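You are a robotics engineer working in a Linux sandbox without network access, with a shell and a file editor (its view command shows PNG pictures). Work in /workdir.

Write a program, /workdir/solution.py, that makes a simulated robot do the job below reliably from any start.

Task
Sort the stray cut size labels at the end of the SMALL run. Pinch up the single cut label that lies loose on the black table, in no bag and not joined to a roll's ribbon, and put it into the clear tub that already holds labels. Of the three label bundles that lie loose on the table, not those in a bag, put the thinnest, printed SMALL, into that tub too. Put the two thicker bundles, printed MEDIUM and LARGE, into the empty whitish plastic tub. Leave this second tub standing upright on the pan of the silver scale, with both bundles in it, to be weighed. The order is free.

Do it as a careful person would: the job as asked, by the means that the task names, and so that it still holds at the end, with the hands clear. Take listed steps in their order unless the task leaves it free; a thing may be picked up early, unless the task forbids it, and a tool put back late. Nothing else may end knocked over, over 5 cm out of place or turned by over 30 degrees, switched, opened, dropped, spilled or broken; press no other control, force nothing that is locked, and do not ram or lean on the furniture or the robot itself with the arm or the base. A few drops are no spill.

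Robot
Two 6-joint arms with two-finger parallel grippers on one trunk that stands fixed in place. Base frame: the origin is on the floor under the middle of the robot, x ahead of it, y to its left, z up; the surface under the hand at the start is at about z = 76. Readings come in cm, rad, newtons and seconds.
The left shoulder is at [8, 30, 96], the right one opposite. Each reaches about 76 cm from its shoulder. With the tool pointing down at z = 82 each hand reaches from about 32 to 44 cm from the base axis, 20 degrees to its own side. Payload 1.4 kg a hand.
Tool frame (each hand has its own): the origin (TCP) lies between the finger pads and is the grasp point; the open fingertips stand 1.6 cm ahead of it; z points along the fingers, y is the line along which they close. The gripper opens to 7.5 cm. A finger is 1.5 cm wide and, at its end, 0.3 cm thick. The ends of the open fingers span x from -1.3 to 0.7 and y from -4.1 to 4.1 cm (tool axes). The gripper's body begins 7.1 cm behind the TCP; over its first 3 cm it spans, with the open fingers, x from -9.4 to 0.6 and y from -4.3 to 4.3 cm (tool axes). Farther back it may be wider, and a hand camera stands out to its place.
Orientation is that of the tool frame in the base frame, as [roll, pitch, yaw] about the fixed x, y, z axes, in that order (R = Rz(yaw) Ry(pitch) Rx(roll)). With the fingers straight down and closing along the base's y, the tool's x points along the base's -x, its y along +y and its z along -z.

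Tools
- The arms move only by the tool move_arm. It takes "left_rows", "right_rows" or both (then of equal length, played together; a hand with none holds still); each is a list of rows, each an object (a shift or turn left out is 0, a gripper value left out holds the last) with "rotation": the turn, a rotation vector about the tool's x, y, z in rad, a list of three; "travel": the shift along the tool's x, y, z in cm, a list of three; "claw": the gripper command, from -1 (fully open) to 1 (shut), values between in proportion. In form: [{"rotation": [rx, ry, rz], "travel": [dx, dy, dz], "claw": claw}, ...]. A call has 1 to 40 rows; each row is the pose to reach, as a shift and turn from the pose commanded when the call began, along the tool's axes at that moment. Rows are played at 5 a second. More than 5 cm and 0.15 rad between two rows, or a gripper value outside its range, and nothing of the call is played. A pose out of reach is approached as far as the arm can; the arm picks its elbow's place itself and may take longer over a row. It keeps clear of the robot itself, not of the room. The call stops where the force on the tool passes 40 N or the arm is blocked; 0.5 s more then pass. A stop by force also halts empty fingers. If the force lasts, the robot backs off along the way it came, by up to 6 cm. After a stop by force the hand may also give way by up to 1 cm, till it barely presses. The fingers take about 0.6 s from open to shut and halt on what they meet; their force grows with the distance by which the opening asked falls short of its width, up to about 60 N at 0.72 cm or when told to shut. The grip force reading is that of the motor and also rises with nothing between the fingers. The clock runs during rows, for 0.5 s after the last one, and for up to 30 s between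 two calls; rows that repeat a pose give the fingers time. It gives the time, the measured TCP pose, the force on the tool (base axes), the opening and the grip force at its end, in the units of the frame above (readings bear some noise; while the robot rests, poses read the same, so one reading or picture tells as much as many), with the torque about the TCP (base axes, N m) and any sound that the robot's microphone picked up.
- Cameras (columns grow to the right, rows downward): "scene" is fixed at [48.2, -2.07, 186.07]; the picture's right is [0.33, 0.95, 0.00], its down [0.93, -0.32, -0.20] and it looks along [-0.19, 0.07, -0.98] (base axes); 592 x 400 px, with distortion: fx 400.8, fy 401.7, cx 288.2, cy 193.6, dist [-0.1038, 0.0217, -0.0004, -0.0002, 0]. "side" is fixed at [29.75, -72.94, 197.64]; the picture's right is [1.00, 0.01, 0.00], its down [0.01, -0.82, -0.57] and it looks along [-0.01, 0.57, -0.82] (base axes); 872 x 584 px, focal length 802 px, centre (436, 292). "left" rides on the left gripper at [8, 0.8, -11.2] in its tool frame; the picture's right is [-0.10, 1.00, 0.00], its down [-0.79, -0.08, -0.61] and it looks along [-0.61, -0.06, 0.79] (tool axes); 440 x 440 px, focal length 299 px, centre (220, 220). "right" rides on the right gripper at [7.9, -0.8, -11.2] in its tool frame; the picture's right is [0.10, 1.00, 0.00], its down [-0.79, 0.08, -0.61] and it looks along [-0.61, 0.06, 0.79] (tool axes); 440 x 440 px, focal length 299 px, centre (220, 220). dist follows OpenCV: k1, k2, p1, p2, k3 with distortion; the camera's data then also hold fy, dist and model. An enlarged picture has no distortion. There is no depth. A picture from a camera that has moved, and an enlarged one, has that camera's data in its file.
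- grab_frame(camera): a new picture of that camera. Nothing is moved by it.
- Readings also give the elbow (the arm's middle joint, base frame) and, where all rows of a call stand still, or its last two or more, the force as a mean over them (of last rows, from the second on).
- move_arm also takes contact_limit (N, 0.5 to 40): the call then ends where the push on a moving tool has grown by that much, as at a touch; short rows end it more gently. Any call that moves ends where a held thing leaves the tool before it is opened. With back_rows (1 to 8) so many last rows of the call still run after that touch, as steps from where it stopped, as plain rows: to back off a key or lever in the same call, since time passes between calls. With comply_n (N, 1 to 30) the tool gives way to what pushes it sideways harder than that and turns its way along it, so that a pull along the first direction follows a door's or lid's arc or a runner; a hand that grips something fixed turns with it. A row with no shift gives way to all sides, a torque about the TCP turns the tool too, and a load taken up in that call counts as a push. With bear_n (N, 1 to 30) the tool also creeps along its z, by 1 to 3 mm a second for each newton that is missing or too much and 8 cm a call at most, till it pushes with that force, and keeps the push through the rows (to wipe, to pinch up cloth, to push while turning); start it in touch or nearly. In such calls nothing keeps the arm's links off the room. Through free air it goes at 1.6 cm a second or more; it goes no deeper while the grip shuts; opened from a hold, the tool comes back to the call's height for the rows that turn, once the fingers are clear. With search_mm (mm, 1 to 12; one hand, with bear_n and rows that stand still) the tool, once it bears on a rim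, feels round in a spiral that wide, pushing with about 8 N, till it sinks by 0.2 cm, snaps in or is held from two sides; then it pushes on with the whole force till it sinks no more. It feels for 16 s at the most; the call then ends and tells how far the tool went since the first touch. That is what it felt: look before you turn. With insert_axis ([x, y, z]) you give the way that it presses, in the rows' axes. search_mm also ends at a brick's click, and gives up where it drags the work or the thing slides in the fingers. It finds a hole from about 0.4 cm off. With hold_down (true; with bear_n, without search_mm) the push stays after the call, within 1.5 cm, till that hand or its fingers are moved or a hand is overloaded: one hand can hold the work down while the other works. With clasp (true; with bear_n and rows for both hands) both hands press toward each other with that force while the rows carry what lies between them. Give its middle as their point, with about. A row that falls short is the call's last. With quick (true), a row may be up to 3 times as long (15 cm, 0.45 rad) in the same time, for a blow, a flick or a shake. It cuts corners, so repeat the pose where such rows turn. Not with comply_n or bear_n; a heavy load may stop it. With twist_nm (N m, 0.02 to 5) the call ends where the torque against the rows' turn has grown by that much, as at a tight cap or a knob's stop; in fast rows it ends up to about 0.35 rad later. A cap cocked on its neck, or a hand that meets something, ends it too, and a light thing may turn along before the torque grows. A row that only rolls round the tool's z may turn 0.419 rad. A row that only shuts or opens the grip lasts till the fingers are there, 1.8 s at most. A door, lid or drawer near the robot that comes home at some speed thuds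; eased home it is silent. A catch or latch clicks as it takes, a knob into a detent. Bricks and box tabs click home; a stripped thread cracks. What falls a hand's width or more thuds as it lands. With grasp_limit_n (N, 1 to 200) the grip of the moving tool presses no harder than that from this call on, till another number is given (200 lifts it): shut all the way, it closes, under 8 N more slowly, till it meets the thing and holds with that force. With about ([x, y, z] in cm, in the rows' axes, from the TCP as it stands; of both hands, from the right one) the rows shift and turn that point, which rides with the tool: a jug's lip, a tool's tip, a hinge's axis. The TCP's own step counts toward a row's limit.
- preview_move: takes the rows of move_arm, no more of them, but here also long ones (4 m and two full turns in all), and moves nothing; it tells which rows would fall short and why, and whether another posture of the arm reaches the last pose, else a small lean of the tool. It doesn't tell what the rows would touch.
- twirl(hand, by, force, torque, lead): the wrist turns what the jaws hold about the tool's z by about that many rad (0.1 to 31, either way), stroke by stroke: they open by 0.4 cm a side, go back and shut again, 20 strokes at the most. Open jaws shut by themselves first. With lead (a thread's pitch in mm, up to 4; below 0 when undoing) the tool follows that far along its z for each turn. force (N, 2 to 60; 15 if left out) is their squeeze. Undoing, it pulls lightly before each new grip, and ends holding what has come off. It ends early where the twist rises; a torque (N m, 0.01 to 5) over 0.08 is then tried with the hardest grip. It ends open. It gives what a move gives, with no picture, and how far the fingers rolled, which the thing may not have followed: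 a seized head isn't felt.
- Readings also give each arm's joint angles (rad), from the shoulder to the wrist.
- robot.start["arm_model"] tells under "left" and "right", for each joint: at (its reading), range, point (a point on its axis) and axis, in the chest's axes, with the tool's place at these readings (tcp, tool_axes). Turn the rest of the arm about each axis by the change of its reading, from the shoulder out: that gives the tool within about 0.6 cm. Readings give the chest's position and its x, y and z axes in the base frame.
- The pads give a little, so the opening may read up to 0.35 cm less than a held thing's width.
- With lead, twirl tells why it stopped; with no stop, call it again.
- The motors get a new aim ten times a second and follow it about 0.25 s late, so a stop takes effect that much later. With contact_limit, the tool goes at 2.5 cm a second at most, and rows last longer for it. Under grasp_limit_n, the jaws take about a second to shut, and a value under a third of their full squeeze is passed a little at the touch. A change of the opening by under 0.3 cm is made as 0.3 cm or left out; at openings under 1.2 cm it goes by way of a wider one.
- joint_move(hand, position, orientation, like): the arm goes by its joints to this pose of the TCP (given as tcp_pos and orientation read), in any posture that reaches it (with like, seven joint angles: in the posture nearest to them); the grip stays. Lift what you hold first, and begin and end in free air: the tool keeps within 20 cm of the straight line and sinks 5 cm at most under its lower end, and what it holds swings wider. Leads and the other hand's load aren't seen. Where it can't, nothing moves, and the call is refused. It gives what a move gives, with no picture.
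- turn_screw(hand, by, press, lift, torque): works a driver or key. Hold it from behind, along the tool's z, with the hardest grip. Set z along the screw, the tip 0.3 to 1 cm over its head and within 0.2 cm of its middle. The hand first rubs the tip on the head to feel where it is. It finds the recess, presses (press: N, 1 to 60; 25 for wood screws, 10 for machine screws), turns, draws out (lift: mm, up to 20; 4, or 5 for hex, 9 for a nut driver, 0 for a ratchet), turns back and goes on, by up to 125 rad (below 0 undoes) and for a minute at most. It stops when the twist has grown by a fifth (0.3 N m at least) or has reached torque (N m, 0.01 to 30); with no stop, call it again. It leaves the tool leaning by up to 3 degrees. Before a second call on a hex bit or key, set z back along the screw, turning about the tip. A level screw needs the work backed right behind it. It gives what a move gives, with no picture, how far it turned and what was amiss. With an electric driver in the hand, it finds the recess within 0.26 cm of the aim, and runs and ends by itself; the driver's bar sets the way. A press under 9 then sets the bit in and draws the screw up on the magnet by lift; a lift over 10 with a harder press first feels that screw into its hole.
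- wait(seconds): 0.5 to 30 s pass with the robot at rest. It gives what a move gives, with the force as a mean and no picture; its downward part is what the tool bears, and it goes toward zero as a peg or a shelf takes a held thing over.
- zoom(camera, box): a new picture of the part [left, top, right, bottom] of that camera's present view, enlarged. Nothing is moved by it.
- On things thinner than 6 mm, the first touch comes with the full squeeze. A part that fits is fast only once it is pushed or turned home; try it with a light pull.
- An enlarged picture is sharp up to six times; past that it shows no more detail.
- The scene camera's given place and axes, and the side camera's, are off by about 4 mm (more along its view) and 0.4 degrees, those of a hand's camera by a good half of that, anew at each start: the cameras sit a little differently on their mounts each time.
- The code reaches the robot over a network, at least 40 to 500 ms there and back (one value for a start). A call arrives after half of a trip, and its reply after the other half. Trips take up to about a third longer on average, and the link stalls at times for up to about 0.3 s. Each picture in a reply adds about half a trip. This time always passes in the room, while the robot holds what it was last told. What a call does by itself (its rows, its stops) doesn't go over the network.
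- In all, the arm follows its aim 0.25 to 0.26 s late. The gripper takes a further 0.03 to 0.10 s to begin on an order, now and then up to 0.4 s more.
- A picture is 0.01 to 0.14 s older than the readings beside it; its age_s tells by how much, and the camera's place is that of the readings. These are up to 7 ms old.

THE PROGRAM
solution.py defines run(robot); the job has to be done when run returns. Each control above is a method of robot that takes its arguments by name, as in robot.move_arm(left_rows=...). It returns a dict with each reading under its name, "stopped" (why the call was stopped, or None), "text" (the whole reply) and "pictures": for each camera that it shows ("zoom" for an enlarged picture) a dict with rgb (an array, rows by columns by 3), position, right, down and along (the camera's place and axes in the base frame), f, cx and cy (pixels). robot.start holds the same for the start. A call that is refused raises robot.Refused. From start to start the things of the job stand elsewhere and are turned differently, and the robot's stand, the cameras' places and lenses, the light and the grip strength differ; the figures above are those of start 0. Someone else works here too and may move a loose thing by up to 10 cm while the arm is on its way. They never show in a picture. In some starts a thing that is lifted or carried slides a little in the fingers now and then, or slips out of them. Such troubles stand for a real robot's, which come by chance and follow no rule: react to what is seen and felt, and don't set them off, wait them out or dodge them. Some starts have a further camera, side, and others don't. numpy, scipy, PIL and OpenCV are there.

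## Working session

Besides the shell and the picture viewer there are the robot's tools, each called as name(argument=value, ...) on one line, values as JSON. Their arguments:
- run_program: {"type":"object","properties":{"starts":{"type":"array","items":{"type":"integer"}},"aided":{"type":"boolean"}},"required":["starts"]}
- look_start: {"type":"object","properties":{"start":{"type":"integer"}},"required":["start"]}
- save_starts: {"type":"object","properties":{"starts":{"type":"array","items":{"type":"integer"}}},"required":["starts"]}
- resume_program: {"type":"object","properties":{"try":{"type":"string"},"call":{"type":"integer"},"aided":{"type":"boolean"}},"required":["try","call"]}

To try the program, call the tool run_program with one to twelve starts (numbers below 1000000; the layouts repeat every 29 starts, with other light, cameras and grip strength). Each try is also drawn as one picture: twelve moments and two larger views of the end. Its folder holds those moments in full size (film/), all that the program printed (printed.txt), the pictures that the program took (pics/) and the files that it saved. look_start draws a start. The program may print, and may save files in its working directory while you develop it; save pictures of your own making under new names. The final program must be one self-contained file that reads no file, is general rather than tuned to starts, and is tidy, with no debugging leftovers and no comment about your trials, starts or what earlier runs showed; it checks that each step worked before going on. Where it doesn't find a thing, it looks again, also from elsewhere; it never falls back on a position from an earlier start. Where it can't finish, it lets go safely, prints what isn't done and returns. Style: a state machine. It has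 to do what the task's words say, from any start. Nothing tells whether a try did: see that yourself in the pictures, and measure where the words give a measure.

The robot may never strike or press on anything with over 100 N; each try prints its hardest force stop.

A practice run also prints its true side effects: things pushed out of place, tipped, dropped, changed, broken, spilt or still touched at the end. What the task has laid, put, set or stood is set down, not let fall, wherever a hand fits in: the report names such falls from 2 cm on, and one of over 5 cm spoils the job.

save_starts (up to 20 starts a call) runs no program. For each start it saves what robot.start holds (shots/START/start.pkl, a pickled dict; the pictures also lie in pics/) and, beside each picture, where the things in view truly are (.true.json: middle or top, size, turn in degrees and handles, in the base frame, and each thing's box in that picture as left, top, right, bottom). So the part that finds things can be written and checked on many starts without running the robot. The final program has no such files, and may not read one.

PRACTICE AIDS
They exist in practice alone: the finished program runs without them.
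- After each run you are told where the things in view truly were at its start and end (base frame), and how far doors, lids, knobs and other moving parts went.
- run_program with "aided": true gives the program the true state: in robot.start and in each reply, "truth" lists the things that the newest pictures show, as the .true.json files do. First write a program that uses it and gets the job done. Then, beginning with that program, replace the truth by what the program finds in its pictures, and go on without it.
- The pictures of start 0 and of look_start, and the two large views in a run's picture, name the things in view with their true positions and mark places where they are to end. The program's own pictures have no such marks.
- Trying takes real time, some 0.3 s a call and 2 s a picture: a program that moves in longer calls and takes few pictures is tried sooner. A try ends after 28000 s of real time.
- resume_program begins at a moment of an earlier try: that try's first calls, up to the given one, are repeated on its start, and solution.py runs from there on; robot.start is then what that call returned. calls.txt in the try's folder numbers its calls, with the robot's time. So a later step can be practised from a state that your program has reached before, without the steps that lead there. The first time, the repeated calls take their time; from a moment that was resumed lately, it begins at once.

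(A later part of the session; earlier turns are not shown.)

run_program(starts=[51,52,54,56,57], aided=true)

```text
start 51: the program ran to its end; ended at 595 s after 529 calls; force stops 0; side effects: none; picture: runs/025_start51/film.png
truly, at the start (base frame, cm): single cut label middle [32.5, -25.0, 76.0], its own corners [[31.4, -21.9, 76.0], [29.2, -24.6, 76.0], [33.6, -28.1, 76.1], [35.8, -25.3, 76.0]], 100% lying open; label tub middle [52.3, -24.2, 81.9], turned -90.0 degrees; bundle of 100 SMALL labels middle [34.2, 13.6, 76.8], turned -117.0 degrees; bundle of 150 MEDIUM labels middle [33.5, 23.6, 77.2], turned 63.0 degrees; spare tub middle [47.0, 17.0, 81.9], turned -90.0 degrees; bundle of 200 LARGE labels middle [39.1, 31.2, 77.6], turned 83.0 degrees; kitchen scale pan top [64.0, 21.8, 77.8], turned 0.0 degrees; fourth label of the ribbon middle [43.1, -30.7, 80.9], its own corners [[41.0, -28.7, 80.1], [40.5, -32.2, 80.1], [45.3, -32.8, 80.3], [45.8, -29.3, 80.3]], 99% lying open; label roll middle [43.1, -30.7, 78.7], turned -97.0 degrees; second label of the ribbon middle [40.6, -30.4, 76.0], its own corners [[43.6, -29.1, 76.0], [43.2, -32.5, 76.0], [37.6, -31.8, 76.0], [38.1, -28.4, 76.0]], 100% lying open; end label of the ribbon middle [35.0, -29.7, 76.0], its own corners [[38.0, -28.4, 76.0], [37.6, -31.8, 76.0], [32.0, -31.1, 76.0], [32.4, -27.7, 76.0]], 100% lying open; care label middle [41.2, -38.0, 76.2], its own corners [[44.5, -38.6, 76.0], [43.3, -35.4, 76.1], [38.0, -37.2, 76.1], [39.2, -40.5, 76.2]], 100% lying open; brand label middle [45.1, -36.6, 76.1], its own corners [[48.3, -37.3, 76.1], [47.2, -34.0, 76.1], [41.8, -35.8, 76.2], [43.0, -39.1, 76.2]], 100% lying open; care label middle [38.1, -39.8, 76.7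], its own corners [[35.1, -38.4, 76.6], [35.4, -41.8, 76.6], [41.0, -41.2, 76.4], [40.6, -37.7, 76.3]], 100% lying open; brand label middle [44.2, -38.8, 76.7], its own corners [[43.4, -35.5, 76.3], [41.0, -38.0, 76.4], [44.9, -42.0, 76.8], [47.4, -39.5, 77.0]], 100% lying open; brand label middle [44.5, -39.2, 76.9], its own corners [[42.5, -41.9, 76.8], [45.9, -42.1, 77.0], [46.3, -36.5, 76.5], [42.8, -36.3, 76.3]], 100% lying open
truly, at the end (base frame, cm): single cut label middle [37.8, -11.9, 76.9], its own corners [[35.5, -13.7, 76.2], [35.5, -10.2, 76.0], [39.7, -10.2, 77.8], [40.0, -13.6, 78.1]], 100% lying open; label tub middle [52.3, -24.2, 81.9], turned -90.0 degrees; bundle of 100 SMALL labels middle [39.5, -4.4, 76.9], turned -165.0 degrees; bundle of 150 MEDIUM labels middle [64.5, 19.9, 82.6], turned 57.0 degrees; spare tub middle [64.3, 21.3, 83.7], turned -101.0 degrees; bundle of 200 LARGE labels middle [63.4, 21.0, 79.8], turned 57.0 degrees; kitchen scale pan top [64.0, 21.8, 77.8], turned 0.0 degrees; concrete weight middle [43.2, 56.1, 78.6], turned -90.0 degrees; brand label middle [38.9, -42.9, 76.1], its own corners [[38.4, -39.6, 76.0], [35.7, -41.9, 76.1], [39.4, -46.1, 76.1], [42.0, -43.9, 76.1]], 100% lying open; care label middle [38.1, -39.8, 76.7], its own corners [[35.1, -38.4, 76.6], [35.4, -41.8, 76.6], [41.0, -41.2, 76.4], [40.6, -37.7, 76.3]], 100% lying open; size label middle [38.0, -39.9, 76.3], its own corners [[34.8, -39.2, 76.7], [35.9, -42.5, 76.5], [41.3, -40.6, 76.3], [40.1, -37.3, 76.2]], 100% lying open; care label middle [41.8, -47.0, 76.2], its own corners [[42.6, -50.2, 76.3], [45.1, -47.7, 76.3], [41.1, -43.7, 76.0], [38.6, -46.2, 76.1]], 100% lying open; size label middle [40.0, -41.7, 76.8], its own corners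 [[39.2, -44.8, 76.7], [42.5, -43.7, 76.4], [40.8, -38.4, 77.2], [37.5, -39.5, 77.4]], 100% lying open; care label middle [40.3, -42.3, 76.2], its own corners [[38.2, -39.7, 76.2], [37.0, -43.0, 76.2], [42.3, -44.9, 76.2], [43.5, -41.6, 76.2]], 100% lying open; care label middle [43.9, -48.2, 76.2], its own corners [[46.5, -50.2, 76.0], [46.9, -46.8, 76.1], [41.3, -46.0, 76.0], [40.9, -49.6, 76.2]], 100% lying open; care label middle [42.6, -43.6, 76.4], its own corners [[45.4, -45.3, 76.4], [45.3, -41.8, 76.6], [39.7, -42.0, 76.3], [39.8, -45.5, 76.1]], 100% lying open
truly, parts that move: kitchen scale tare button slides from 0 (shut) to 2 (open) mm: -0 at the start, -0 to -0 on the way, -0 at the end; top thread box lid turns from 0 (shut) to 150 (open) degrees: -0 at the start, -0 to -0 on the way, -0 at the end; middle thread box lid turns from 0 (shut) to 150 (open) degrees: -0 at the start, -0 to -0 on the way, -0 at the end
label: provoked drop
LARGE: provoked drop
SMALL: provoked drop
MEDIUM: provoked drop
label: the item is not where it was
label: the item is not where it was
SMALL: the grip missed it
SMALL: the SMALL cannot be found
SMALL: the SMALL cannot be found
label: no hand can get at it
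label: no hand can get at it
label: no hand can get at it
label: no hand can get at it
Not done: the SMALL is not at the label tub.
Not done: the label is not at the label tub.

start 52: the program ran to its end; ended at 654 s after 495 calls; force stops 0; side effects: bundle tipped; bundle tipped; bundle tipped; label on the floor; label on the floor; label on the floor; picture: runs/025_start52/film.png
truly, at the start (base frame, cm): single cut label middle [32.5, -20.0, 76.0], its own corners [[31.4, -16.9, 76.0], [29.2, -19.6, 76.0], [33.6, -23.1, 76.1], [35.8, -20.3, 76.0]], 100% lying open; label tub middle [52.3, -19.2, 81.9], turned -90.0 degrees; bundle of 100 SMALL labels middle [33.7, 12.1, 76.8], turned -133.0 degrees; bundle of 150 MEDIUM labels middle [33.5, 20.2, 77.2], turned 161.0 degrees; spare tub middle [47.0, 22.0, 81.9], turned -90.0 degrees; bundle of 200 LARGE labels middle [31.9, 32.9, 77.6], turned 50.0 degrees; kitchen scale pan top [64.0, 26.8, 77.8], turned 0.0 degrees; fourth label of the ribbon middle [43.1, -25.7, 80.9], its own corners [[41.0, -23.7, 80.1], [40.5, -27.2, 80.1], [45.3, -27.8, 80.3], [45.8, -24.3, 80.3]], 99% lying open; label roll middle [43.1, -25.7, 78.7], turned -97.0 degrees; care label middle [38.1, -34.8, 76.7], its own corners [[35.1, -33.4, 76.6], [35.4, -36.8, 76.6], [41.0, -36.2, 76.4], [40.6, -32.7, 76.3]], 100% lying open; care label middle [41.2, -33.0, 76.2], its own corners [[44.5, -33.6, 76.0], [43.3, -30.4, 76.1], [38.0, -32.2, 76.1], [39.2, -35.5, 76.2]], 100% lying open; third label of the ribbon middle [45.2, -26.0, 77.8], its own corners [[45.8, -24.3, 80.3], [45.4, -27.8, 80.3], [43.2, -27.5, 76.0], [43.7, -24.1, 76.0]], 54% lying open; size label middle [41.1, -34.8, 76.5], its own corners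 [[38.0, -33.4, 77.1], [38.4, -36.9, 76.8], [44.1, -36.2, 76.5], [43.7, -32.7, 76.6]], 100% lying open; brand label middle [44.5, -34.2, 76.9], its own corners [[42.5, -36.9, 76.8], [45.9, -37.1, 77.0], [46.3, -31.5, 76.5], [42.8, -31.3, 76.3]], 100% lying open; brand label middle [44.2, -33.8, 76.7], its own corners [[43.4, -30.5, 76.3], [41.0, -33.0, 76.4], [44.9, -37.0, 76.8], [47.4, -34.5, 77.0]], 100% lying open; size label middle [38.0, -34.9, 76.3], its own corners [[34.8, -34.2, 76.7], [35.9, -37.5, 76.5], [41.3, -35.6, 76.3], [40.1, -32.3, 76.2]], 100% lying open
truly, at the end (base frame, cm): single cut label middle [143.2, -47.4, 0.8], its own corners [[144.5, -48.7, 0.0], [146.0, -47.4, 1.5], [141.4, -45.1, 1.2], [141.0, -47.6, 1.3]], 91% lying open; label tub middle [54.9, -25.0, 82.0], turned -66.0 degrees; bundle of 100 SMALL labels middle [57.5, -23.8, 78.2], turned -61.0 degrees; bundle of 150 MEDIUM labels middle [39.2, 18.5, 77.7], turned -158.0 degrees; spare tub middle [64.3, 26.4, 83.7], turned -92.0 degrees; bundle of 200 LARGE labels middle [63.4, 26.6, 79.8], turned 79.0 degrees; kitchen scale pan top [64.0, 26.8, 77.8], turned 0.0 degrees; care label middle [30.2, -52.0, 76.2], its own corners [[32.6, -54.2, 76.0], [29.3, -55.1, 76.2], [27.8, -49.8, 76.0], [31.1, -48.8, 76.0]], 100% lying open; care label middle [30.7, -51.3, 76.2], its own corners [[27.5, -50.6, 76.1], [30.0, -48.1, 76.0], [33.9, -52.1, 76.2], [31.5, -54.5, 76.4]], 100% lying open; brand label middle [31.4, -50.8, 76.3], its own corners [[30.1, -47.8, 76.0], [33.6, -48.3, 76.0], [32.8, -53.8, 76.3], [29.3, -53.3, 76.5]], 100% lying open; care label middle [32.9, -51.9, 76.0], its own corners [[30.5, -49.7, 76.0], [33.9, -48.7, 76.0], [35.3, -54.1, 76.1], [32.0, -55.0, 75.6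]], 100% lying open; size label middle [38.4, -40.2, 78.0], its own corners [[37.6, -42.7, 76.0], [35.8, -39.7, 76.1], [39.5, -37.6, 79.7], [41.0, -40.8, 80.0]], 100% lying open; concrete weight middle [43.2, 61.1, 78.6], turned -90.0 degrees; brand label middle [39.2, -38.4, 76.1], its own corners [[38.8, -35.1, 76.1], [36.1, -37.3, 76.2], [39.5, -41.7, 76.1], [42.3, -39.5, 76.1]], 100% lying open; care label middle [42.0, -42.6, 76.2], its own corners [[42.7, -45.8, 76.3], [45.2, -43.4, 76.3], [41.4, -39.3, 76.0], [38.8, -41.7, 76.1]], 100% lying open; size label middle [40.6, -38.0, 76.8], its own corners [[40.1, -41.2, 76.4], [43.3, -39.8, 76.5], [41.1, -34.7, 77.4], [37.9, -36.2, 77.3]], 100% lying open
truly, parts that move: kitchen scale tare button slides from 0 (shut) to 2 (open) mm: -0 at the start, -0 to -0 on the way, -0 at the end; top thread box lid turns from 0 (shut) to 150 (open) degrees: -0 at the start, -0 to -0 on the way, -0 at the end; middle thread box lid turns from 0 (shut) to 150 (open) degrees: -0 at the start, -0 to -0 on the way, -0 at the end
label: provoked drop
LARGE: provoked drop
MEDIUM: provoked drop
SMALL: provoked drop
label: it is still between the fingers
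MEDIUM: the grip missed it
MEDIUM: the grip missed it
MEDIUM: the grip missed it
MEDIUM: the grip missed it
MEDIUM: the grip missed it
MEDIUM: the grip missed it
Not done: the MEDIUM is not at the spare tub.

start 54: the program ran to its end; ended at 411 s after 331 calls; force stops 0; side effects: label held on the floor; picture: runs/025_start54/film.png
truly, at the start (base frame, cm): single cut label middle [27.5, -20.0, 76.0], its own corners [[26.4, -16.9, 76.0], [24.2, -19.6, 76.0], [28.6, -23.1, 76.1], [30.8, -20.3, 76.0]], 100% lying open; label tub middle [47.3, -19.2, 81.9], turned -90.0 degrees; bundle of 100 SMALL labels middle [27.5, 12.1, 76.8], turned 30.0 degrees; bundle of 150 MEDIUM labels middle [29.2, 21.8, 77.2], turned -98.0 degrees; spare tub middle [42.0, 22.0, 81.9], turned -90.0 degrees; bundle of 200 LARGE labels middle [34.5, 38.6, 77.6], turned -25.0 degrees; kitchen scale pan top [59.0, 26.8, 77.8], turned 0.0 degrees; fourth label of the ribbon middle [38.1, -25.7, 80.9], its own corners [[36.0, -23.7, 80.1], [35.5, -27.2, 80.1], [40.3, -27.8, 80.3], [40.8, -24.3, 80.3]], 99% lying open; label roll middle [38.1, -25.7, 78.7], turned -97.0 degrees; third label of the ribbon middle [40.2, -26.0, 77.8], its own corners [[40.8, -24.3, 80.3], [40.4, -27.8, 80.3], [38.2, -27.5, 76.0], [38.7, -24.1, 76.0]], 54% lying open; brand label middle [39.5, -34.2, 76.9], its own corners [[37.5, -36.9, 76.8], [40.9, -37.1, 77.0], [41.3, -31.5, 76.5], [37.8, -31.3, 76.3]], 100% lying open; brand label middle [39.2, -33.8, 76.7], its own corners [[38.4, -30.5, 76.3], [36.0, -33.0, 76.4], [39.9, -37.0, 76.8], [42.4, -34.5, 77.0]], 100% lying open; care label middle [42.6, -32.3, 76.5], its own corners [[43.7, -35.4, 76.8], [45.9, -32.6, 76.5],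 [41.5, -29.2, 76.4], [39.3, -31.8, 76.2]], 100% lying open; size label middle [41.2, -32.9, 76.4], its own corners [[42.0, -29.7, 76.3], [38.7, -30.8, 76.1], [40.3, -36.1, 76.4], [43.7, -35.0, 76.7]], 100% lying open; brand label middle [40.1, -31.6, 76.1], its own corners [[43.3, -32.3, 76.1], [42.2, -29.0, 76.1], [36.8, -30.8, 76.2], [38.0, -34.1, 76.2]], 100% lying open; brand label middle [42.7, -34.8, 77.1], its own corners [[39.7, -33.6, 77.2], [40.3, -37.1, 77.1], [45.8, -36.0, 76.6], [45.2, -32.6, 76.9]], 100% lying open
truly, at the end (base frame, cm): single cut label middle [-7.2, -139.1, 0.6], its own corners [[-9.4, -141.1, 1.2], [-6.0, -141.6, 1.6], [-5.3, -137.6, 1.0], [-8.4, -136.5, 0.1]], 100% lying open; label tub middle [47.4, -19.3, 81.9], turned -89.0 degrees; bundle of 100 SMALL labels middle [47.4, -19.7, 77.5], turned -78.0 degrees; bundle of 150 MEDIUM labels middle [59.8, 26.3, 82.6], turned -14.0 degrees; spare tub middle [59.4, 26.5, 83.7], turned -92.0 degrees; bundle of 200 LARGE labels middle [58.8, 26.5, 79.8], turned -106.0 degrees; kitchen scale pan top [59.0, 26.8, 77.8], turned 0.0 degrees; concrete weight middle [38.2, 61.1, 78.6], turned -90.0 degrees; care label middle [36.8, -42.0, 76.2], its own corners [[37.6, -45.2, 76.3], [40.1, -42.7, 76.3], [36.1, -38.7, 76.0], [33.6, -41.2, 76.1]], 100% lying open; brand label middle [33.9, -37.9, 76.1], its own corners [[33.4, -34.6, 76.0], [30.7, -36.9, 76.1], [34.4, -41.1, 76.1], [37.0, -38.9, 76.1]], 100% lying open; care label middle [38.9, -43.2, 76.2], its own corners [[41.5, -45.2, 76.0], [41.9, -41.8, 76.1], [36.3, -41.0, 76.0], [35.9, -44.6, 76.2]], 100% lying open; size label middle [35.0, -36.7, 76.8], its own corners [[34.2, -39.8, 76.7], [37.5, -38.7, 76.4], [35.8, -33.4, 77.2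], [32.5, -34.5, 77.4]], 100% lying open; care label middle [33.1, -34.8, 76.7], its own corners [[30.1, -33.4, 76.6], [30.4, -36.8, 76.6], [36.0, -36.2, 76.4], [35.6, -32.7, 76.3]], 100% lying open; care label middle [37.6, -38.6, 76.4], its own corners [[40.4, -40.3, 76.4], [40.3, -36.8, 76.6], [34.7, -37.0, 76.3], [34.8, -40.5, 76.1]], 100% lying open; care label middle [39.1, -40.0, 76.4], its own corners [[36.8, -42.4, 76.5], [40.2, -43.1, 76.5], [41.4, -37.6, 76.6], [38.0, -36.9, 76.4]], 100% lying open; brand label middle [39.2, -38.6, 76.8], its own corners [[37.4, -41.4, 76.4], [40.9, -41.5, 76.7], [41.0, -35.9, 76.9], [37.5, -35.8, 76.4]], 100% lying open
truly, parts that move: kitchen scale tare button slides from 0 (shut) to 2 (open) mm: -0 at the start, -0 to -0 on the way, -0 at the end; top thread box lid turns from 0 (shut) to 150 (open) degrees: -0 at the start, -0 to -0 on the way, -0 at the end; middle thread box lid turns from 0 (shut) to 150 (open) degrees: -0 at the start, -0 to -0 on the way, -0 at the end
label: provoked drop
LARGE: provoked drop
SMALL: provoked drop
label: the right arm stopped in row 3 (right hand): the arm was blocked (hand on something outside); the commanded pose is now the measured one
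MEDIUM: provoked drop
label: no hand can get at it
label: no hand can get at it
label: no hand can get at it
label: no hand can get at it
label: no hand can get at it
Not done: the label is not at the label tub.

start 56: the program ran to its end; ended at 509 s after 409 calls; force stops 1, the hardest at 40 N; side effects: ribbon label was pushed out of place; picture: runs/025_start56/film.png
truly, at the start (base frame, cm): single cut label middle [27.5, -20.0, 76.0], its own corners [[26.4, -16.9, 76.0], [24.2, -19.6, 76.0], [28.6, -23.1, 76.1], [30.8, -20.3, 76.0]], 100% lying open; label tub middle [47.3, -19.2, 81.9], turned -90.0 degrees; bundle of 100 SMALL labels middle [26.1, 12.7, 76.8], turned -165.0 degrees; bundle of 150 MEDIUM labels middle [29.9, 19.1, 77.2], turned -94.0 degrees; spare tub middle [42.0, 22.0, 81.9], turned -90.0 degrees; bundle of 200 LARGE labels middle [26.3, 27.7, 77.6], turned -78.0 degrees; kitchen scale pan top [59.0, 26.8, 77.8], turned 0.0 degrees; fourth label of the ribbon middle [38.1, -25.7, 80.9], its own corners [[36.0, -23.7, 80.1], [35.5, -27.2, 80.1], [40.3, -27.8, 80.3], [40.8, -24.3, 80.3]], 99% lying open; label roll middle [38.1, -25.7, 78.7], turned -97.0 degrees; third label of the ribbon middle [40.2, -26.0, 77.8], its own corners [[40.8, -24.3, 80.3], [40.4, -27.8, 80.3], [38.2, -27.5, 76.0], [38.7, -24.1, 76.0]], 54% lying open; brand label middle [39.5, -34.2, 76.9], its own corners [[37.5, -36.9, 76.8], [40.9, -37.1, 77.0], [41.3, -31.5, 76.5], [37.8, -31.3, 76.3]], 100% lying open; brand label middle [39.2, -33.8, 76.7], its own corners [[38.4, -30.5, 76.3], [36.0, -33.0, 76.4], [39.9, -37.0, 76.8], [42.4, -34.5, 77.0]], 100% lying open; care label middle [42.6, -32.3, 76.5], its own corners [[43.7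, -35.4, 76.8], [45.9, -32.6, 76.5], [41.5, -29.2, 76.4], [39.3, -31.8, 76.2]], 100% lying open; size label middle [41.2, -32.9, 76.4], its own corners [[42.0, -29.7, 76.3], [38.7, -30.8, 76.1], [40.3, -36.1, 76.4], [43.7, -35.0, 76.7]], 100% lying open; brand label middle [40.1, -31.6, 76.1], its own corners [[43.3, -32.3, 76.1], [42.2, -29.0, 76.1], [36.8, -30.8, 76.2], [38.0, -34.1, 76.2]], 100% lying open; brand label middle [42.7, -34.8, 77.1], its own corners [[39.7, -33.6, 77.2], [40.3, -37.1, 77.1], [45.8, -36.0, 76.6], [45.2, -32.6, 76.9]], 100% lying open
truly, at the end (base frame, cm): single cut label middle [33.4, -23.0, 76.5], its own corners [[31.7, -21.1, 76.1], [31.5, -24.6, 76.0], [35.3, -24.9, 76.0], [35.6, -21.4, 76.0]], 100% lying open; label tub middle [48.4, -18.9, 81.9], turned -88.0 degrees; bundle of 100 SMALL labels middle [47.9, -19.5, 77.5], turned 105.0 degrees; bundle of 150 MEDIUM labels middle [59.4, 26.6, 82.6], turned 75.0 degrees; spare tub middle [59.8, 26.8, 83.7], turned -97.0 degrees; bundle of 200 LARGE labels middle [58.7, 27.0, 79.8], turned -107.0 degrees; kitchen scale pan top [59.0, 26.8, 77.8], turned 0.0 degrees; concrete weight middle [38.2, 61.1, 78.6], turned -90.0 degrees; care label middle [36.8, -42.0, 76.2], its own corners [[37.6, -45.2, 76.3], [40.1, -42.7, 76.3], [36.1, -38.7, 76.0], [33.6, -41.2, 76.1]], 100% lying open; brand label middle [33.9, -37.9, 76.1], its own corners [[33.4, -34.6, 76.0], [30.7, -36.9, 76.1], [34.4, -41.1, 76.1], [37.0, -38.9, 76.1]], 100% lying open; care label middle [38.9, -43.2, 76.2], its own corners [[41.5, -45.2, 76.0], [41.9, -41.8, 76.1], [36.3, -41.0, 76.0], [35.9, -44.6, 76.2]], 100% lying open; size label middle [35.0, -36.7, 76.8], its own corners [[34.2, -39.8, 76.7], [37.5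, -38.7, 76.4], [35.8, -33.4, 77.2], [32.5, -34.5, 77.4]], 100% lying open; care label middle [33.1, -34.8, 76.7], its own corners [[30.1, -33.4, 76.6], [30.4, -36.8, 76.6], [36.0, -36.2, 76.4], [35.6, -32.7, 76.3]], 100% lying open; care label middle [35.3, -37.3, 76.2], its own corners [[33.2, -34.7, 76.2], [32.0, -38.0, 76.2], [37.3, -39.9, 76.2], [38.5, -36.6, 76.2]], 100% lying open; size label middle [33.0, -34.9, 76.3], its own corners [[29.8, -34.2, 76.7], [30.9, -37.5, 76.5], [36.3, -35.6, 76.3], [35.1, -32.3, 76.2]], 100% lying open; care label middle [37.6, -38.6, 76.4], its own corners [[40.4, -40.3, 76.4], [40.3, -36.8, 76.6], [34.7, -37.0, 76.3], [34.8, -40.5, 76.1]], 100% lying open
truly, parts that move: kitchen scale tare button slides from 0 (shut) to 2 (open) mm: -0 at the start, -0 to -0 on the way, -0 at the end; top thread box lid turns from 0 (shut) to 150 (open) degrees: -0 at the start, -0 to -0 on the way, -0 at the end; middle thread box lid turns from 0 (shut) to 150 (open) degrees: -0 at the start, -0 to -0 on the way, -0 at the end
label: provoked drop
label: the item is not where it was
label: the item is not where it was
label: the item is not where it was
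label: the item is not where it was
label: the right arm stopped in row 3 (right hand): the force on the tool passed its limit at 40 N (the readings are from after the stop); the commanded pose is now the measured one
SMALL: provoked drop
LARGE: provoked drop
MEDIUM: provoked drop
label: no hand can get at it
Not done: the label is not at the label tub.

start 57: the program ran to its end; ended at 663 s after 405 calls; force stops 0; side effects: packet on the floor; label held on the floor; picture: runs/025_start57/film.png
truly, at the start (base frame, cm): single cut label middle [32.5, -25.0, 76.0], its own corners [[31.4, -21.9, 76.0], [29.2, -24.6, 76.0], [33.6, -28.1, 76.1], [35.8, -25.3, 76.0]], 100% lying open; label tub middle [52.3, -24.2, 81.9], turned -90.0 degrees; bundle of 100 SMALL labels middle [31.7, 8.1, 76.8], turned -77.0 degrees; bundle of 150 MEDIUM labels middle [34.3, 18.7, 77.2], turned -114.0 degrees; spare tub middle [47.0, 17.0, 81.9], turned -90.0 degrees; bundle of 200 LARGE labels middle [34.3, 29.5, 77.6], turned -82.0 degrees; kitchen scale pan top [64.0, 21.8, 77.8], turned 0.0 degrees; fourth label of the ribbon middle [43.1, -30.7, 80.9], its own corners [[41.0, -28.7, 80.1], [40.5, -32.2, 80.1], [45.3, -32.8, 80.3], [45.8, -29.3, 80.3]], 99% lying open; label roll middle [43.1, -30.7, 78.7], turned -97.0 degrees; third label of the ribbon middle [45.2, -31.0, 77.8], its own corners [[45.8, -29.3, 80.3], [45.4, -32.8, 80.3], [43.2, -32.5, 76.0], [43.7, -29.1, 76.0]], 54% lying open; second label of the ribbon middle [40.6, -30.4, 76.0], its own corners [[43.6, -29.1, 76.0], [43.2, -32.5, 76.0], [37.6, -31.8, 76.0], [38.1, -28.4, 76.0]], 100% lying open; end label of the ribbon middle [35.0, -29.7, 76.0], its own corners [[38.0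, -28.4, 76.0], [37.6, -31.8, 76.0], [32.0, -31.1, 76.0], [32.4, -27.7, 76.0]], 100% lying open; care label middle [41.2, -38.0, 76.2], its own corners [[44.5, -38.6, 76.0], [43.3, -35.4, 76.1], [38.0, -37.2, 76.1], [39.2, -40.5, 76.2]], 100% lying open; brand label middle [45.1, -36.6, 76.1], its own corners [[48.3, -37.3, 76.1], [47.2, -34.0, 76.1], [41.8, -35.8, 76.2], [43.0, -39.1, 76.2]], 100% lying open; brand label middle [44.2, -38.8, 76.7], its own corners [[43.4, -35.5, 76.3], [41.0, -38.0, 76.4], [44.9, -42.0, 76.8], [47.4, -39.5, 77.0]], 100% lying open; care label middle [38.1, -39.8, 76.7], its own corners [[35.1, -38.4, 76.6], [35.4, -41.8, 76.6], [41.0, -41.2, 76.4], [40.6, -37.7, 76.3]], 100% lying open
truly, at the end (base frame, cm): label tub middle [52.3, -24.2, 81.9], turned -90.0 degrees; bundle of 100 SMALL labels middle [23.2, 22.2, 0.8], turned 173.0 degrees; bundle of 150 MEDIUM labels middle [63.5, 21.5, 82.6], turned -112.0 degrees; spare tub middle [64.0, 21.2, 83.7], turned -100.0 degrees; bundle of 200 LARGE labels middle [63.4, 21.3, 79.8], turned -118.0 degrees; kitchen scale pan top [64.0, 21.8, 77.8], turned 0.0 degrees; concrete weight middle [43.2, 56.1, 78.6], turned -90.0 degrees; brand label middle [38.9, -42.9, 76.1], its own corners [[38.4, -39.6, 76.0], [35.7, -41.9, 76.1], [39.4, -46.1, 76.1], [42.0, -43.9, 76.1]], 100% lying open; care label middle [38.1, -39.8, 76.7], its own corners [[35.1, -38.4, 76.6], [35.4, -41.8, 76.6], [41.0, -41.2, 76.4], [40.6, -37.7, 76.3]], 100% lying open; size label middle [38.0, -39.9, 76.3], its own corners [[34.8, -39.2, 76.7], [35.9, -42.5, 76.5], [41.3, -40.6, 76.3], [40.1, -37.3, 76.2]], 100% lying open; size label middle [40.0, -41.7, 76.8], its own corners [[39.2, -44.8, 76.7], [42.5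, -43.7, 76.4], [40.8, -38.4, 77.2], [37.5, -39.5, 77.4]], 100% lying open; care label middle [41.8, -47.0, 76.2], its own corners [[42.6, -50.2, 76.3], [45.1, -47.7, 76.3], [41.1, -43.7, 76.0], [38.6, -46.2, 76.1]], 100% lying open; care label middle [40.3, -42.3, 76.2], its own corners [[38.2, -39.7, 76.2], [37.0, -43.0, 76.2], [42.3, -44.9, 76.2], [43.5, -41.6, 76.2]], 100% lying open; care label middle [42.6, -43.6, 76.4], its own corners [[45.4, -45.3, 76.4], [45.3, -41.8, 76.6], [39.7, -42.0, 76.3], [39.8, -45.5, 76.1]], 100% lying open; care label middle [43.9, -48.2, 76.2], its own corners [[46.5, -50.2, 76.0], [46.9, -46.8, 76.1], [41.3, -46.0, 76.0], [40.9, -49.6, 76.2]], 100% lying open; size label middle [41.1, -39.8, 76.5], its own corners [[38.0, -38.4, 77.1], [38.4, -41.9, 76.8], [44.1, -41.2, 76.5], [43.7, -37.7, 76.6]], 100% lying open
truly, parts that move: kitchen scale tare button slides from 0 (shut) to 2 (open) mm: -0 at the start, -0 to -0 on the way, -0 at the end
label: provoked drop
LARGE: provoked drop
SMALL: provoked drop
MEDIUM: provoked drop
SMALL: the SMALL cannot be found
SMALL: the SMALL cannot be found
label: the label cannot be found
label: the label cannot be found
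Not done: the SMALL is not at the label tub.
Not done: the label is not at the label tub.
```

```bash
cd /workdir; ls; wc -l src/*; ls runs | tail -20; cat dev/brief.sh; cat dev/build.py
```

```text
dev
pics
runs
shots
solution.py
src
start0
v
      0 src/__pycache__
     99 src/p1_geometry.py
    437 src/p2_vision.py
    248 src/p3_arm.py
    136 src/p4_plan.py
    161 src/p5_scene.py
    346 src/p6_job.py
   1427 total
022_start40
022_start41
022_start42
022_start43
022_start44
022_start45
022_start46
022_start49
023_start50
023_start51
023_start52
023_start53
023_start54
023_start55
024_start46
025_start51
025_start52
025_start54
025_start56
025_start57
for d in runs/$1_*; do echo "== $d"; grep -E "^SETBACK|^DROP|fallen|floor change|^   stop|^finish|^put_down|^search" $d/log.txt | sed 's/  */ /g' | cut -c1-${2:-110}; done
import sys,glob
keep='--dev' in sys.argv
parts=[]
for f in sorted(glob.glob('/workdir/src/p*.py')):
    L=[l for l in open(f).read().split('\n') if not('# BUILD: drop' in l and (not keep or l.startswith('from p')))]
    parts.append('\n'.join(L).strip('\n'))
open('/workdir/solution.py','w').write('\n\n\n'.join(parts)+'\n')wc: src/__pycache__: Is a directory
```

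```bash
cd /workdir; cat src/p6*
```

```text
from p5_scene import *  # BUILD: drop
import time  # BUILD: drop

Load = namedtuple("Load", "width outline position axes")
Pick = namedtuple("Pick", "merit arm grasp")

HOME = {"label": "label tub", "SMALL": "label tub", "MEDIUM": "spare tub", "LARGE": "spare tub", "spare tub": "scale"}
ATTEMPTS, SETBACKS = 7, 35
PINCH_PUSH = 16


class Job:
    """The state machine. Each state is a method that returns the next state."""

    def __init__(self, robot):
        self.robot = robot
        self.scene = Scene(robot)
        self.arms = [Arm(robot, "left"), Arm(robot, "right")]
        self.todo = set(HOME)
        self.attempts = Counter()
        self.tried = []
        self.relaid = set()
        self.item = self.grasp = self.load = None

    def run(self):
        state, setbacks = self.survey, 0
        while state:
            log(state.__name__, self.item, max(arm.reply["clock"] for arm in self.arms), round(time.process_time()))  # BUILD: drop
            try:
                state = state()
            except (Setback, self.robot.Refused) as setback:
                print(f"{self.item or 'start'}: {setback}")
                log("SETBACK", self.item, setback)  # BUILD: drop
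                setbacks += 1
                state = self.recover if setbacks < SETBACKS else self.finish

    # Helpers

    def arm_for(self, item):
        """The arm on the side of the tub that the item goes into."""
        tub = self.scene[item if item == "spare tub" else HOME[item]]
        return min(self.arms, key=lambda arm: np.linalg.norm(arm.kinematics.points[0] - tub.top))

    def best_pick(self, item):
        """How to take the item up: with the arm that will bring it to its tub, or else with the other one."""
        stack = self.scene[item]
        failed = [grasp for earlier, grasp in self.tried if earlier.distance(stack) < 0.7]
        for arm in sorted(self.arms, key=lambda arm: arm is not self.arm_for(item)):
            merit, grasp = plan_grasp(arm, stack, self.scene.obstacles(item), failed)
            if grasp is not None:
                return Pick(merit, arm, grasp)
        return None

    def merit(self, item):
        """How good a moment it is to deal with the item. The spare tub waits for its bundles unless it is in the way."""
        if item == "spare tub":
            waiting = [name for name in self.todo & {"MEDIUM", "LARGE"} if self.attempts[name] < ATTEMPTS]
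            return -30.0 if waiting else 50.0
        if not {item, HOME[item]} <= self.scene.seen:
            return -20.0
        pick = self.best_pick(item)
        if pick is None:
            return -40.0
        return 100.0 if item == "label" else pick.merit - 0.5 * self.attempts[item]

    def holding(self):
        return self.load is not None and self.arm.opening > 0.4 * self.load.width

    def leeway(self):
        """How far from its surveyed place a hand may see a thing; more once a second survey has found it there."""
        return 2.8 if self.attempts[self.item] < 2 else 5.0

    def sight(self, thing, tolerance):
        seen = self.arm.sight(thing, tolerance)
        if seen is None:
            raise Setback(f"the {'tub' if isinstance(thing, Tub) else 'item'} is not where it was")
        return seen

    def sight_tub(self, tub, axes):
        """Looks at the tub's rim from before and above it. Returns the tub as this arm sees it."""
        self.arm.travel(tub.top + 5 * behind(axes) + 8.5 * UP, axes)
        return self.sight(tub, self.leeway())

    def close_in(self):
        """Brings the open fingers to just over the item, looking at each step. Returns the item as last seen."""
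        arm, grasp, stack = self.arm, self.grasp, self.scene[self.item]
        self.tried.append((stack, grasp))
        position, axes, _ = grasp_pose(stack, grasp)
        arm.travel(backed_off(position, axes, TRAVEL_HEIGHT - position[2]), axes)
        arm.grip(grasp.opening)
        stack = self.sight(stack, self.leeway())
        for above, within in ((4.5, 0.6), (1.0, 0.25)):
            position, axes, cover = grasp_pose(stack, grasp)
            arm.go(backed_off(position, axes, max(cover, 0) + above + 3 * stack.roughness - 0.3), axes, pace=2.0, within=within)
            stack = self.sight(stack, 1.2)
        return stack

    def let_go(self):
        """Lowers what the hand holds till it rests, and opens the fingers."""
        if self.holding():
            position, axes = self.arm.pose()
            self.arm.feel(np.append(position[:2], TABLE + 2.0), axes)
        self.load = None
        if self.arm.opening < 6.0:
            self.arm.grip(max(self.arm.opening + 0.8, 3.6))

    # States

    def survey(self):
        """Takes stock of the table and of what is still to do."""
        for arm in self.arms:
            arm.park()
        self.scene.survey(self.todo)
        self.todo.update(self.scene.seen & set(HOME))
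        if "spare tub" in self.scene.seen and self.scene.off_pan(self.scene["spare tub"]) < 1.3:
            self.todo.discard("spare tub")
        return self.choose

    def choose(self):
        items = sorted(item for item in self.todo if self.attempts[item] < ATTEMPTS)
        if not items:
            return self.finish
        self.item = max(items, key=self.merit)
        self.attempts[self.item] += 1
        if not {self.item, HOME[self.item]} <= self.scene.seen:
            return self.search
        return self.prepare

    def search(self):
        """Looks for what the survey missed: with the side camera, then with the hands from several places."""
        needed = {self.item, HOME[self.item]}
        if "side" in self.robot.start["pictures"]:
            self.scene.scan(self.scene.grab("side"), needed)
        for (arm, side), x, y in itertools.product(zip(self.arms, (1, -1)), (32, 46), (32, 10)):
            if needed <= self.scene.seen:
                break
            if arm is not self.arm:
                self.arm.park()
                self.arm = arm
            position = np.array([x, y * side, TRAVEL_HEIGHT + 2])
            arm.travel(position, attitude(arm.kinematics.azimuth(position), 0.1))
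            self.scene.scan(arm.look(), needed)
        if not needed <= self.scene.seen:
            self.attempts[self.item] += 2
            raise Setback(f"the {' and the '.join(needed - self.scene.seen)} cannot be found")
        return self.prepare

    def prepare(self):
        """Picks the arm and, if the error of its readings is in doubt, measures it on the nearest tub's rim."""
        pick = Pick(0, self.arm_for(self.item), None) if self.item == "spare tub" else self.best_pick(self.item)
        if pick is None:
            raise Setback("no hand can get at it")
        _, self.arm, self.grasp = pick
        log("  grasp", round(pick.merit, 2), pick.grasp and np.round(pick.grasp, 2), pick.arm.name)  # BUILD: drop
        for arm in self.arms:
            if arm is not self.arm:
                arm.park()
        if self.item == "spare tub":
            return self.lift_tub
        if self.arm.in_doubt:
            tubs = [self.scene[name] for name in self.scene.seen & {"label tub", "spare tub"}]
            tub = min(tubs, key=lambda tub: np.linalg.norm(self.arm.kinematics.points[0] - tub.top))
            self.sight_tub(tub, attitude(self.arm.kinematics.azimuth(tub.top), 0.45))
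        return self.pinch_label if self.item == "label" else self.grasp_bundle

    def pinch_label(self):
        """One fingertip pins an end of the label to the table while the other rolls it up from the far end."""
        arm, label = self.arm, self.close_in()
        position, axes, _ = grasp_pose(label, self.grasp)
        arm.go(position + 0.5 * UP, axes, pace=1.5, within=0.15)
        for stride in np.linspace(0.4, 1.2, 8):
            arm.play([{}] * 11, bear_n=PINCH_PUSH)
            log("  bear", (turn(-label.yaw * UP) @ (arm.tip() - label.top)).round(2), arm.reading("ft_force"))  # BUILD: drop
            steps = np.append(np.arange(arm.opening - stride, 0.2, -stride), [0] * 4)
            if not arm.play([{"claw": claw(step)} for step in steps], bear_n=PINCH_PUSH):
                break
        position, axes = arm.pose()
        arm.move(position + 5 * UP, axes, pace=1.0)
        self.load = Load(0.2, box_outline((-2.3, 1.7), (-0.8, 0.8), (-0.3, 3.2)), position, axes)
        log("  pinched", arm.opening, arm.tip().round(1)); arm.look()  # BUILD: drop
        if not self.holding():
            raise Setback("the pinch missed it")
        return self.deposit

    def grasp_bundle(self):
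        arm, grasp, stack = self.arm, self.grasp, self.close_in()
        position, axes, cover = grasp_pose(stack, grasp)
        if arm.feel(position, axes) > max(cover - 0.4, 0.8) + stack.slack[4]:
            raise Setback("the fingers met something")
        arm.grip(0)
        log("  gripped", arm.opening, arm.tip().round(2)); arm.look()  # BUILD: drop
        if abs(arm.opening - span(stack, grasp.spin)) > 0.6:
            arm.grip(grasp.opening)
            raise Setback("the grip missed it")
        position, axes = arm.pose()
        a, b = stack.length / 2, stack.width / 2
        outline = (stack.place(box_outline((-a, a), (-b, b), (0, 1))) - position) @ axes
        self.load = Load(span(stack, grasp.spin), outline, position, axes)
        arm.go(backed_off(position, axes, TRAVEL_HEIGHT - position[2]), axes, pace=2.0)
        return self.deposit if arm is self.arm_for(self.item) else self.put_down

    def deposit(self):
        """Lowers the held item to the tub's floor, or onto what lies there, and lets go of it."""
        arm, load, home = self.arm, self.load, HOME[self.item]
        tub, opening = self.scene[home], max(load.width + 0.8, 3.2)
        fill = sum(THICKNESS[name] for name in THICKNESS if HOME[name] == home and name not in self.todo)
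        floor = tub.level + fill + (0.7 if home == "label tub" else 0.3)
        entry = plan_entry(arm, tub, floor, load.outline, opening, self.scene.obstacles(self.item, home))
        if entry is None:
            raise Setback("the hand cannot get into the tub")
        fall = entry.height - THICKNESS.get(self.item, 1.6) / 2
        log("  entry", entry.offset.round(1), entry.axes[:, 2].round(2), "fall", round(fall, 2))  # BUILD: drop
        if fall > 2.5 and self.item in THICKNESS and self.item not in self.relaid:
            self.relaid.add(self.item)
            return self.put_down
        tub = self.sight_tub(tub, entry.axes)
        hang = -(load.outline @ entry.axes.T)[:, 2].min()
        arm.go(tub.top + [*entry.offset[:2], hang + 2.0], entry.axes, within=0.5)
        tub = self.sight(tub, 1.5)
        if arm.feel(tub.top + [*entry.offset[:2], -0.5], entry.axes, 0.6) > 1.2:
            raise Setback("the hand met the rim")
        tub = self.sight(tub, 1.0)
        arm.feel(tub.top + [*entry.offset[:2], -2.0], entry.axes, 0.25, resting=7)
        if not self.holding():
            raise Setback("it slipped from the fingers")
        short = arm.feel(tub.top + entry.offset, entry.axes, 0.45, resting=7)
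        log("  down", round(short, 2), arm.tip().round(2), arm.reading("ft_force"), arm.opening); arm.look()  # BUILD: drop
        if short > 2.5 and self.attempts[self.item] < 3:
            raise Setback("the hand was stopped above the tub's floor")
        arm.grip(opening)
        arm.shift(4.5 * UP + 0.8 * behind(entry.axes), pace=1.0, within=1.0)
        arm.grip(0)
        log("  empty?", arm.opening); arm.look()  # BUILD: drop
        if self.holding():
            raise Setback("it is still between the fingers")
        self.load = None
        self.todo.remove(self.item)
        return self.verify

    def verify(self):
        """The item has left the hand. It is in its tub if the tub's floor has changed and it is seen nowhere else."""
        before = self.scene.floor_picture(HOME[self.item])
        self.survey()
        change = cv2.GaussianBlur(np.abs(self.scene.floor_picture(HOME[self.item]) - before), (0, 0), 4).max()
        log("  floor change", round(change))  # BUILD: drop
        if change > 10 and self.item not in self.scene.seen:
            self.todo.discard(self.item)
        elif self.item not in self.todo:
            self.todo.add(self.item)
            return self.survey
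        return self.choose

    def put_down(self):
        """Lays the held item on a roomy spot of the table, where it can be grasped afresh."""
        arm, load, taker = self.arm, self.load, self.arm_for(self.item)
        points = np.vstack([hand_outline(FULL_OPENING), load.outline])
        for spot in self.scene.free_spots(load.position[:2]):
            position = np.append(spot, load.position[2])
            axes = turn((arm.kinematics.azimuth(position) - arm.kinematics.azimuth(load.position)) * UP) @ load.axes
            if (room(position + points @ axes.T, self.scene.obstacles(self.item)) > 1.5
                    and all(arm.reaches(position + height * UP, axes, 0.15) for height in (0, 8))
                    and taker.reaches(position + 8 * UP, attitude(taker.kinematics.azimuth(position)), 0.2)):
                break
        else:
            position, axes = load.position, load.axes
        log("  spot", position.round(1))  # BUILD: drop
        arm.travel(backed_off(position, axes, TRAVEL_HEIGHT - position[2]), axes)
        arm.go(backed_off(position, axes, 3.0), axes, pace=2.0, within=0.8)
        arm.feel(position, axes, 0.5)
        arm.grip(max(load.width + 1.5, 4.2))
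        self.load = None
        arm.go(backed_off(position, axes, 7), axes, pace=2.0)
        return self.survey

    def lift_tub(self):
        """Pinches the spare tub's wall at the rim and lifts it a little higher than the pan."""
        arm, scale, tub = self.arm, self.scene["scale"], self.scene["spare tub"]
        goal = Tub(scale.pan, scale.top[2])
        carry = plan_carry(arm, tub, goal, self.scene.obstacles("spare tub"))
        log("  carry", carry and np.round(carry, 2))  # BUILD: drop
        if carry is None:
            raise Setback("the arm cannot take it to the scale")
        seen = self.sight_tub(tub, attitude(carry.bearing + carry.side * np.pi / 2, 0.45))
        arm.grip(3.6)
        for above, within in ((5.5, 0.6), (3.8, 0.3)):
            position, axes = rim_pose(seen, *carry[:3])
            arm.go(position + above * UP, axes, within=within)
            seen = self.sight(seen, 1.5)
        if arm.feel(*rim_pose(seen, *carry[:3])) > 0.8:
            raise Setback("the fingers met the rim")
        arm.grip(0)
        log("  rim gripped", arm.opening, arm.tip().round(2))  # BUILD: drop
        if not 0.1 < arm.opening < 1.2:
            raise Setback("the grip missed the rim")
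        position, axes = arm.pose()
        spun = turn(carry.spin * UP)
        self.load = Load(0.3, None, goal.top + (seen.top - tub.top) + spun @ (position - seen.top), spun @ axes)
        arm.go(position + (goal.level - tub.level + 2.4) * UP, axes, pace=1.0, within=0.6)
        arm.look()  # BUILD: drop
        return self.stand_tub

    def stand_tub(self):
        arm, position, axes = self.arm, self.load.position, self.load.axes
        arm.go(position + 2.4 * UP, axes, pace=1.2, within=0.6)
        arm.feel(position + 1.5 * UP, axes, 0.3, resting=7)
        arm.look()  # BUILD: drop
        if not self.holding():
            raise Setback("it slipped from the fingers")
        short = arm.feel(position - 0.2 * UP, axes, 0.6, resting=7)
        log("  set", round(short, 2), arm.reading("ft_force"))  # BUILD: drop
        arm.grip(3.0)
        self.load = None
        arm.shift(4 * UP, pace=1.2)
        arm.look()  # BUILD: drop
        return self.survey

    def recover(self):
        """After a setback: goes on with what is still in the hand, or else starts afresh."""
        arm, carried = self.arm, self.load is not None and self.item in ITEMS
        if carried and self.holding():
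            self.attempts[self.item] += 1
            arm.park()
            self.scene.survey(set())
            going_on = self.attempts[self.item] <= ATTEMPTS and arm is self.arm_for(self.item)
            return self.deposit if going_on else self.put_down
        self.let_go()
        arm.rise()
        arm.doubt()
        return self.verify if carried else self.survey

    def finish(self):
        """Frees the hands, draws them clear and reports."""
        with contextlib.suppress(Setback, self.robot.Refused):
            if self.load is not None:
                self.let_go()
            for arm in self.arms:
                arm.park()
        for item in sorted(self.todo):
            print(f"Not done: the {item} is not at the {HOME[item]}.")
        if not self.todo:
            print("Done.")


def run(robot):
    Job(robot).run()
```

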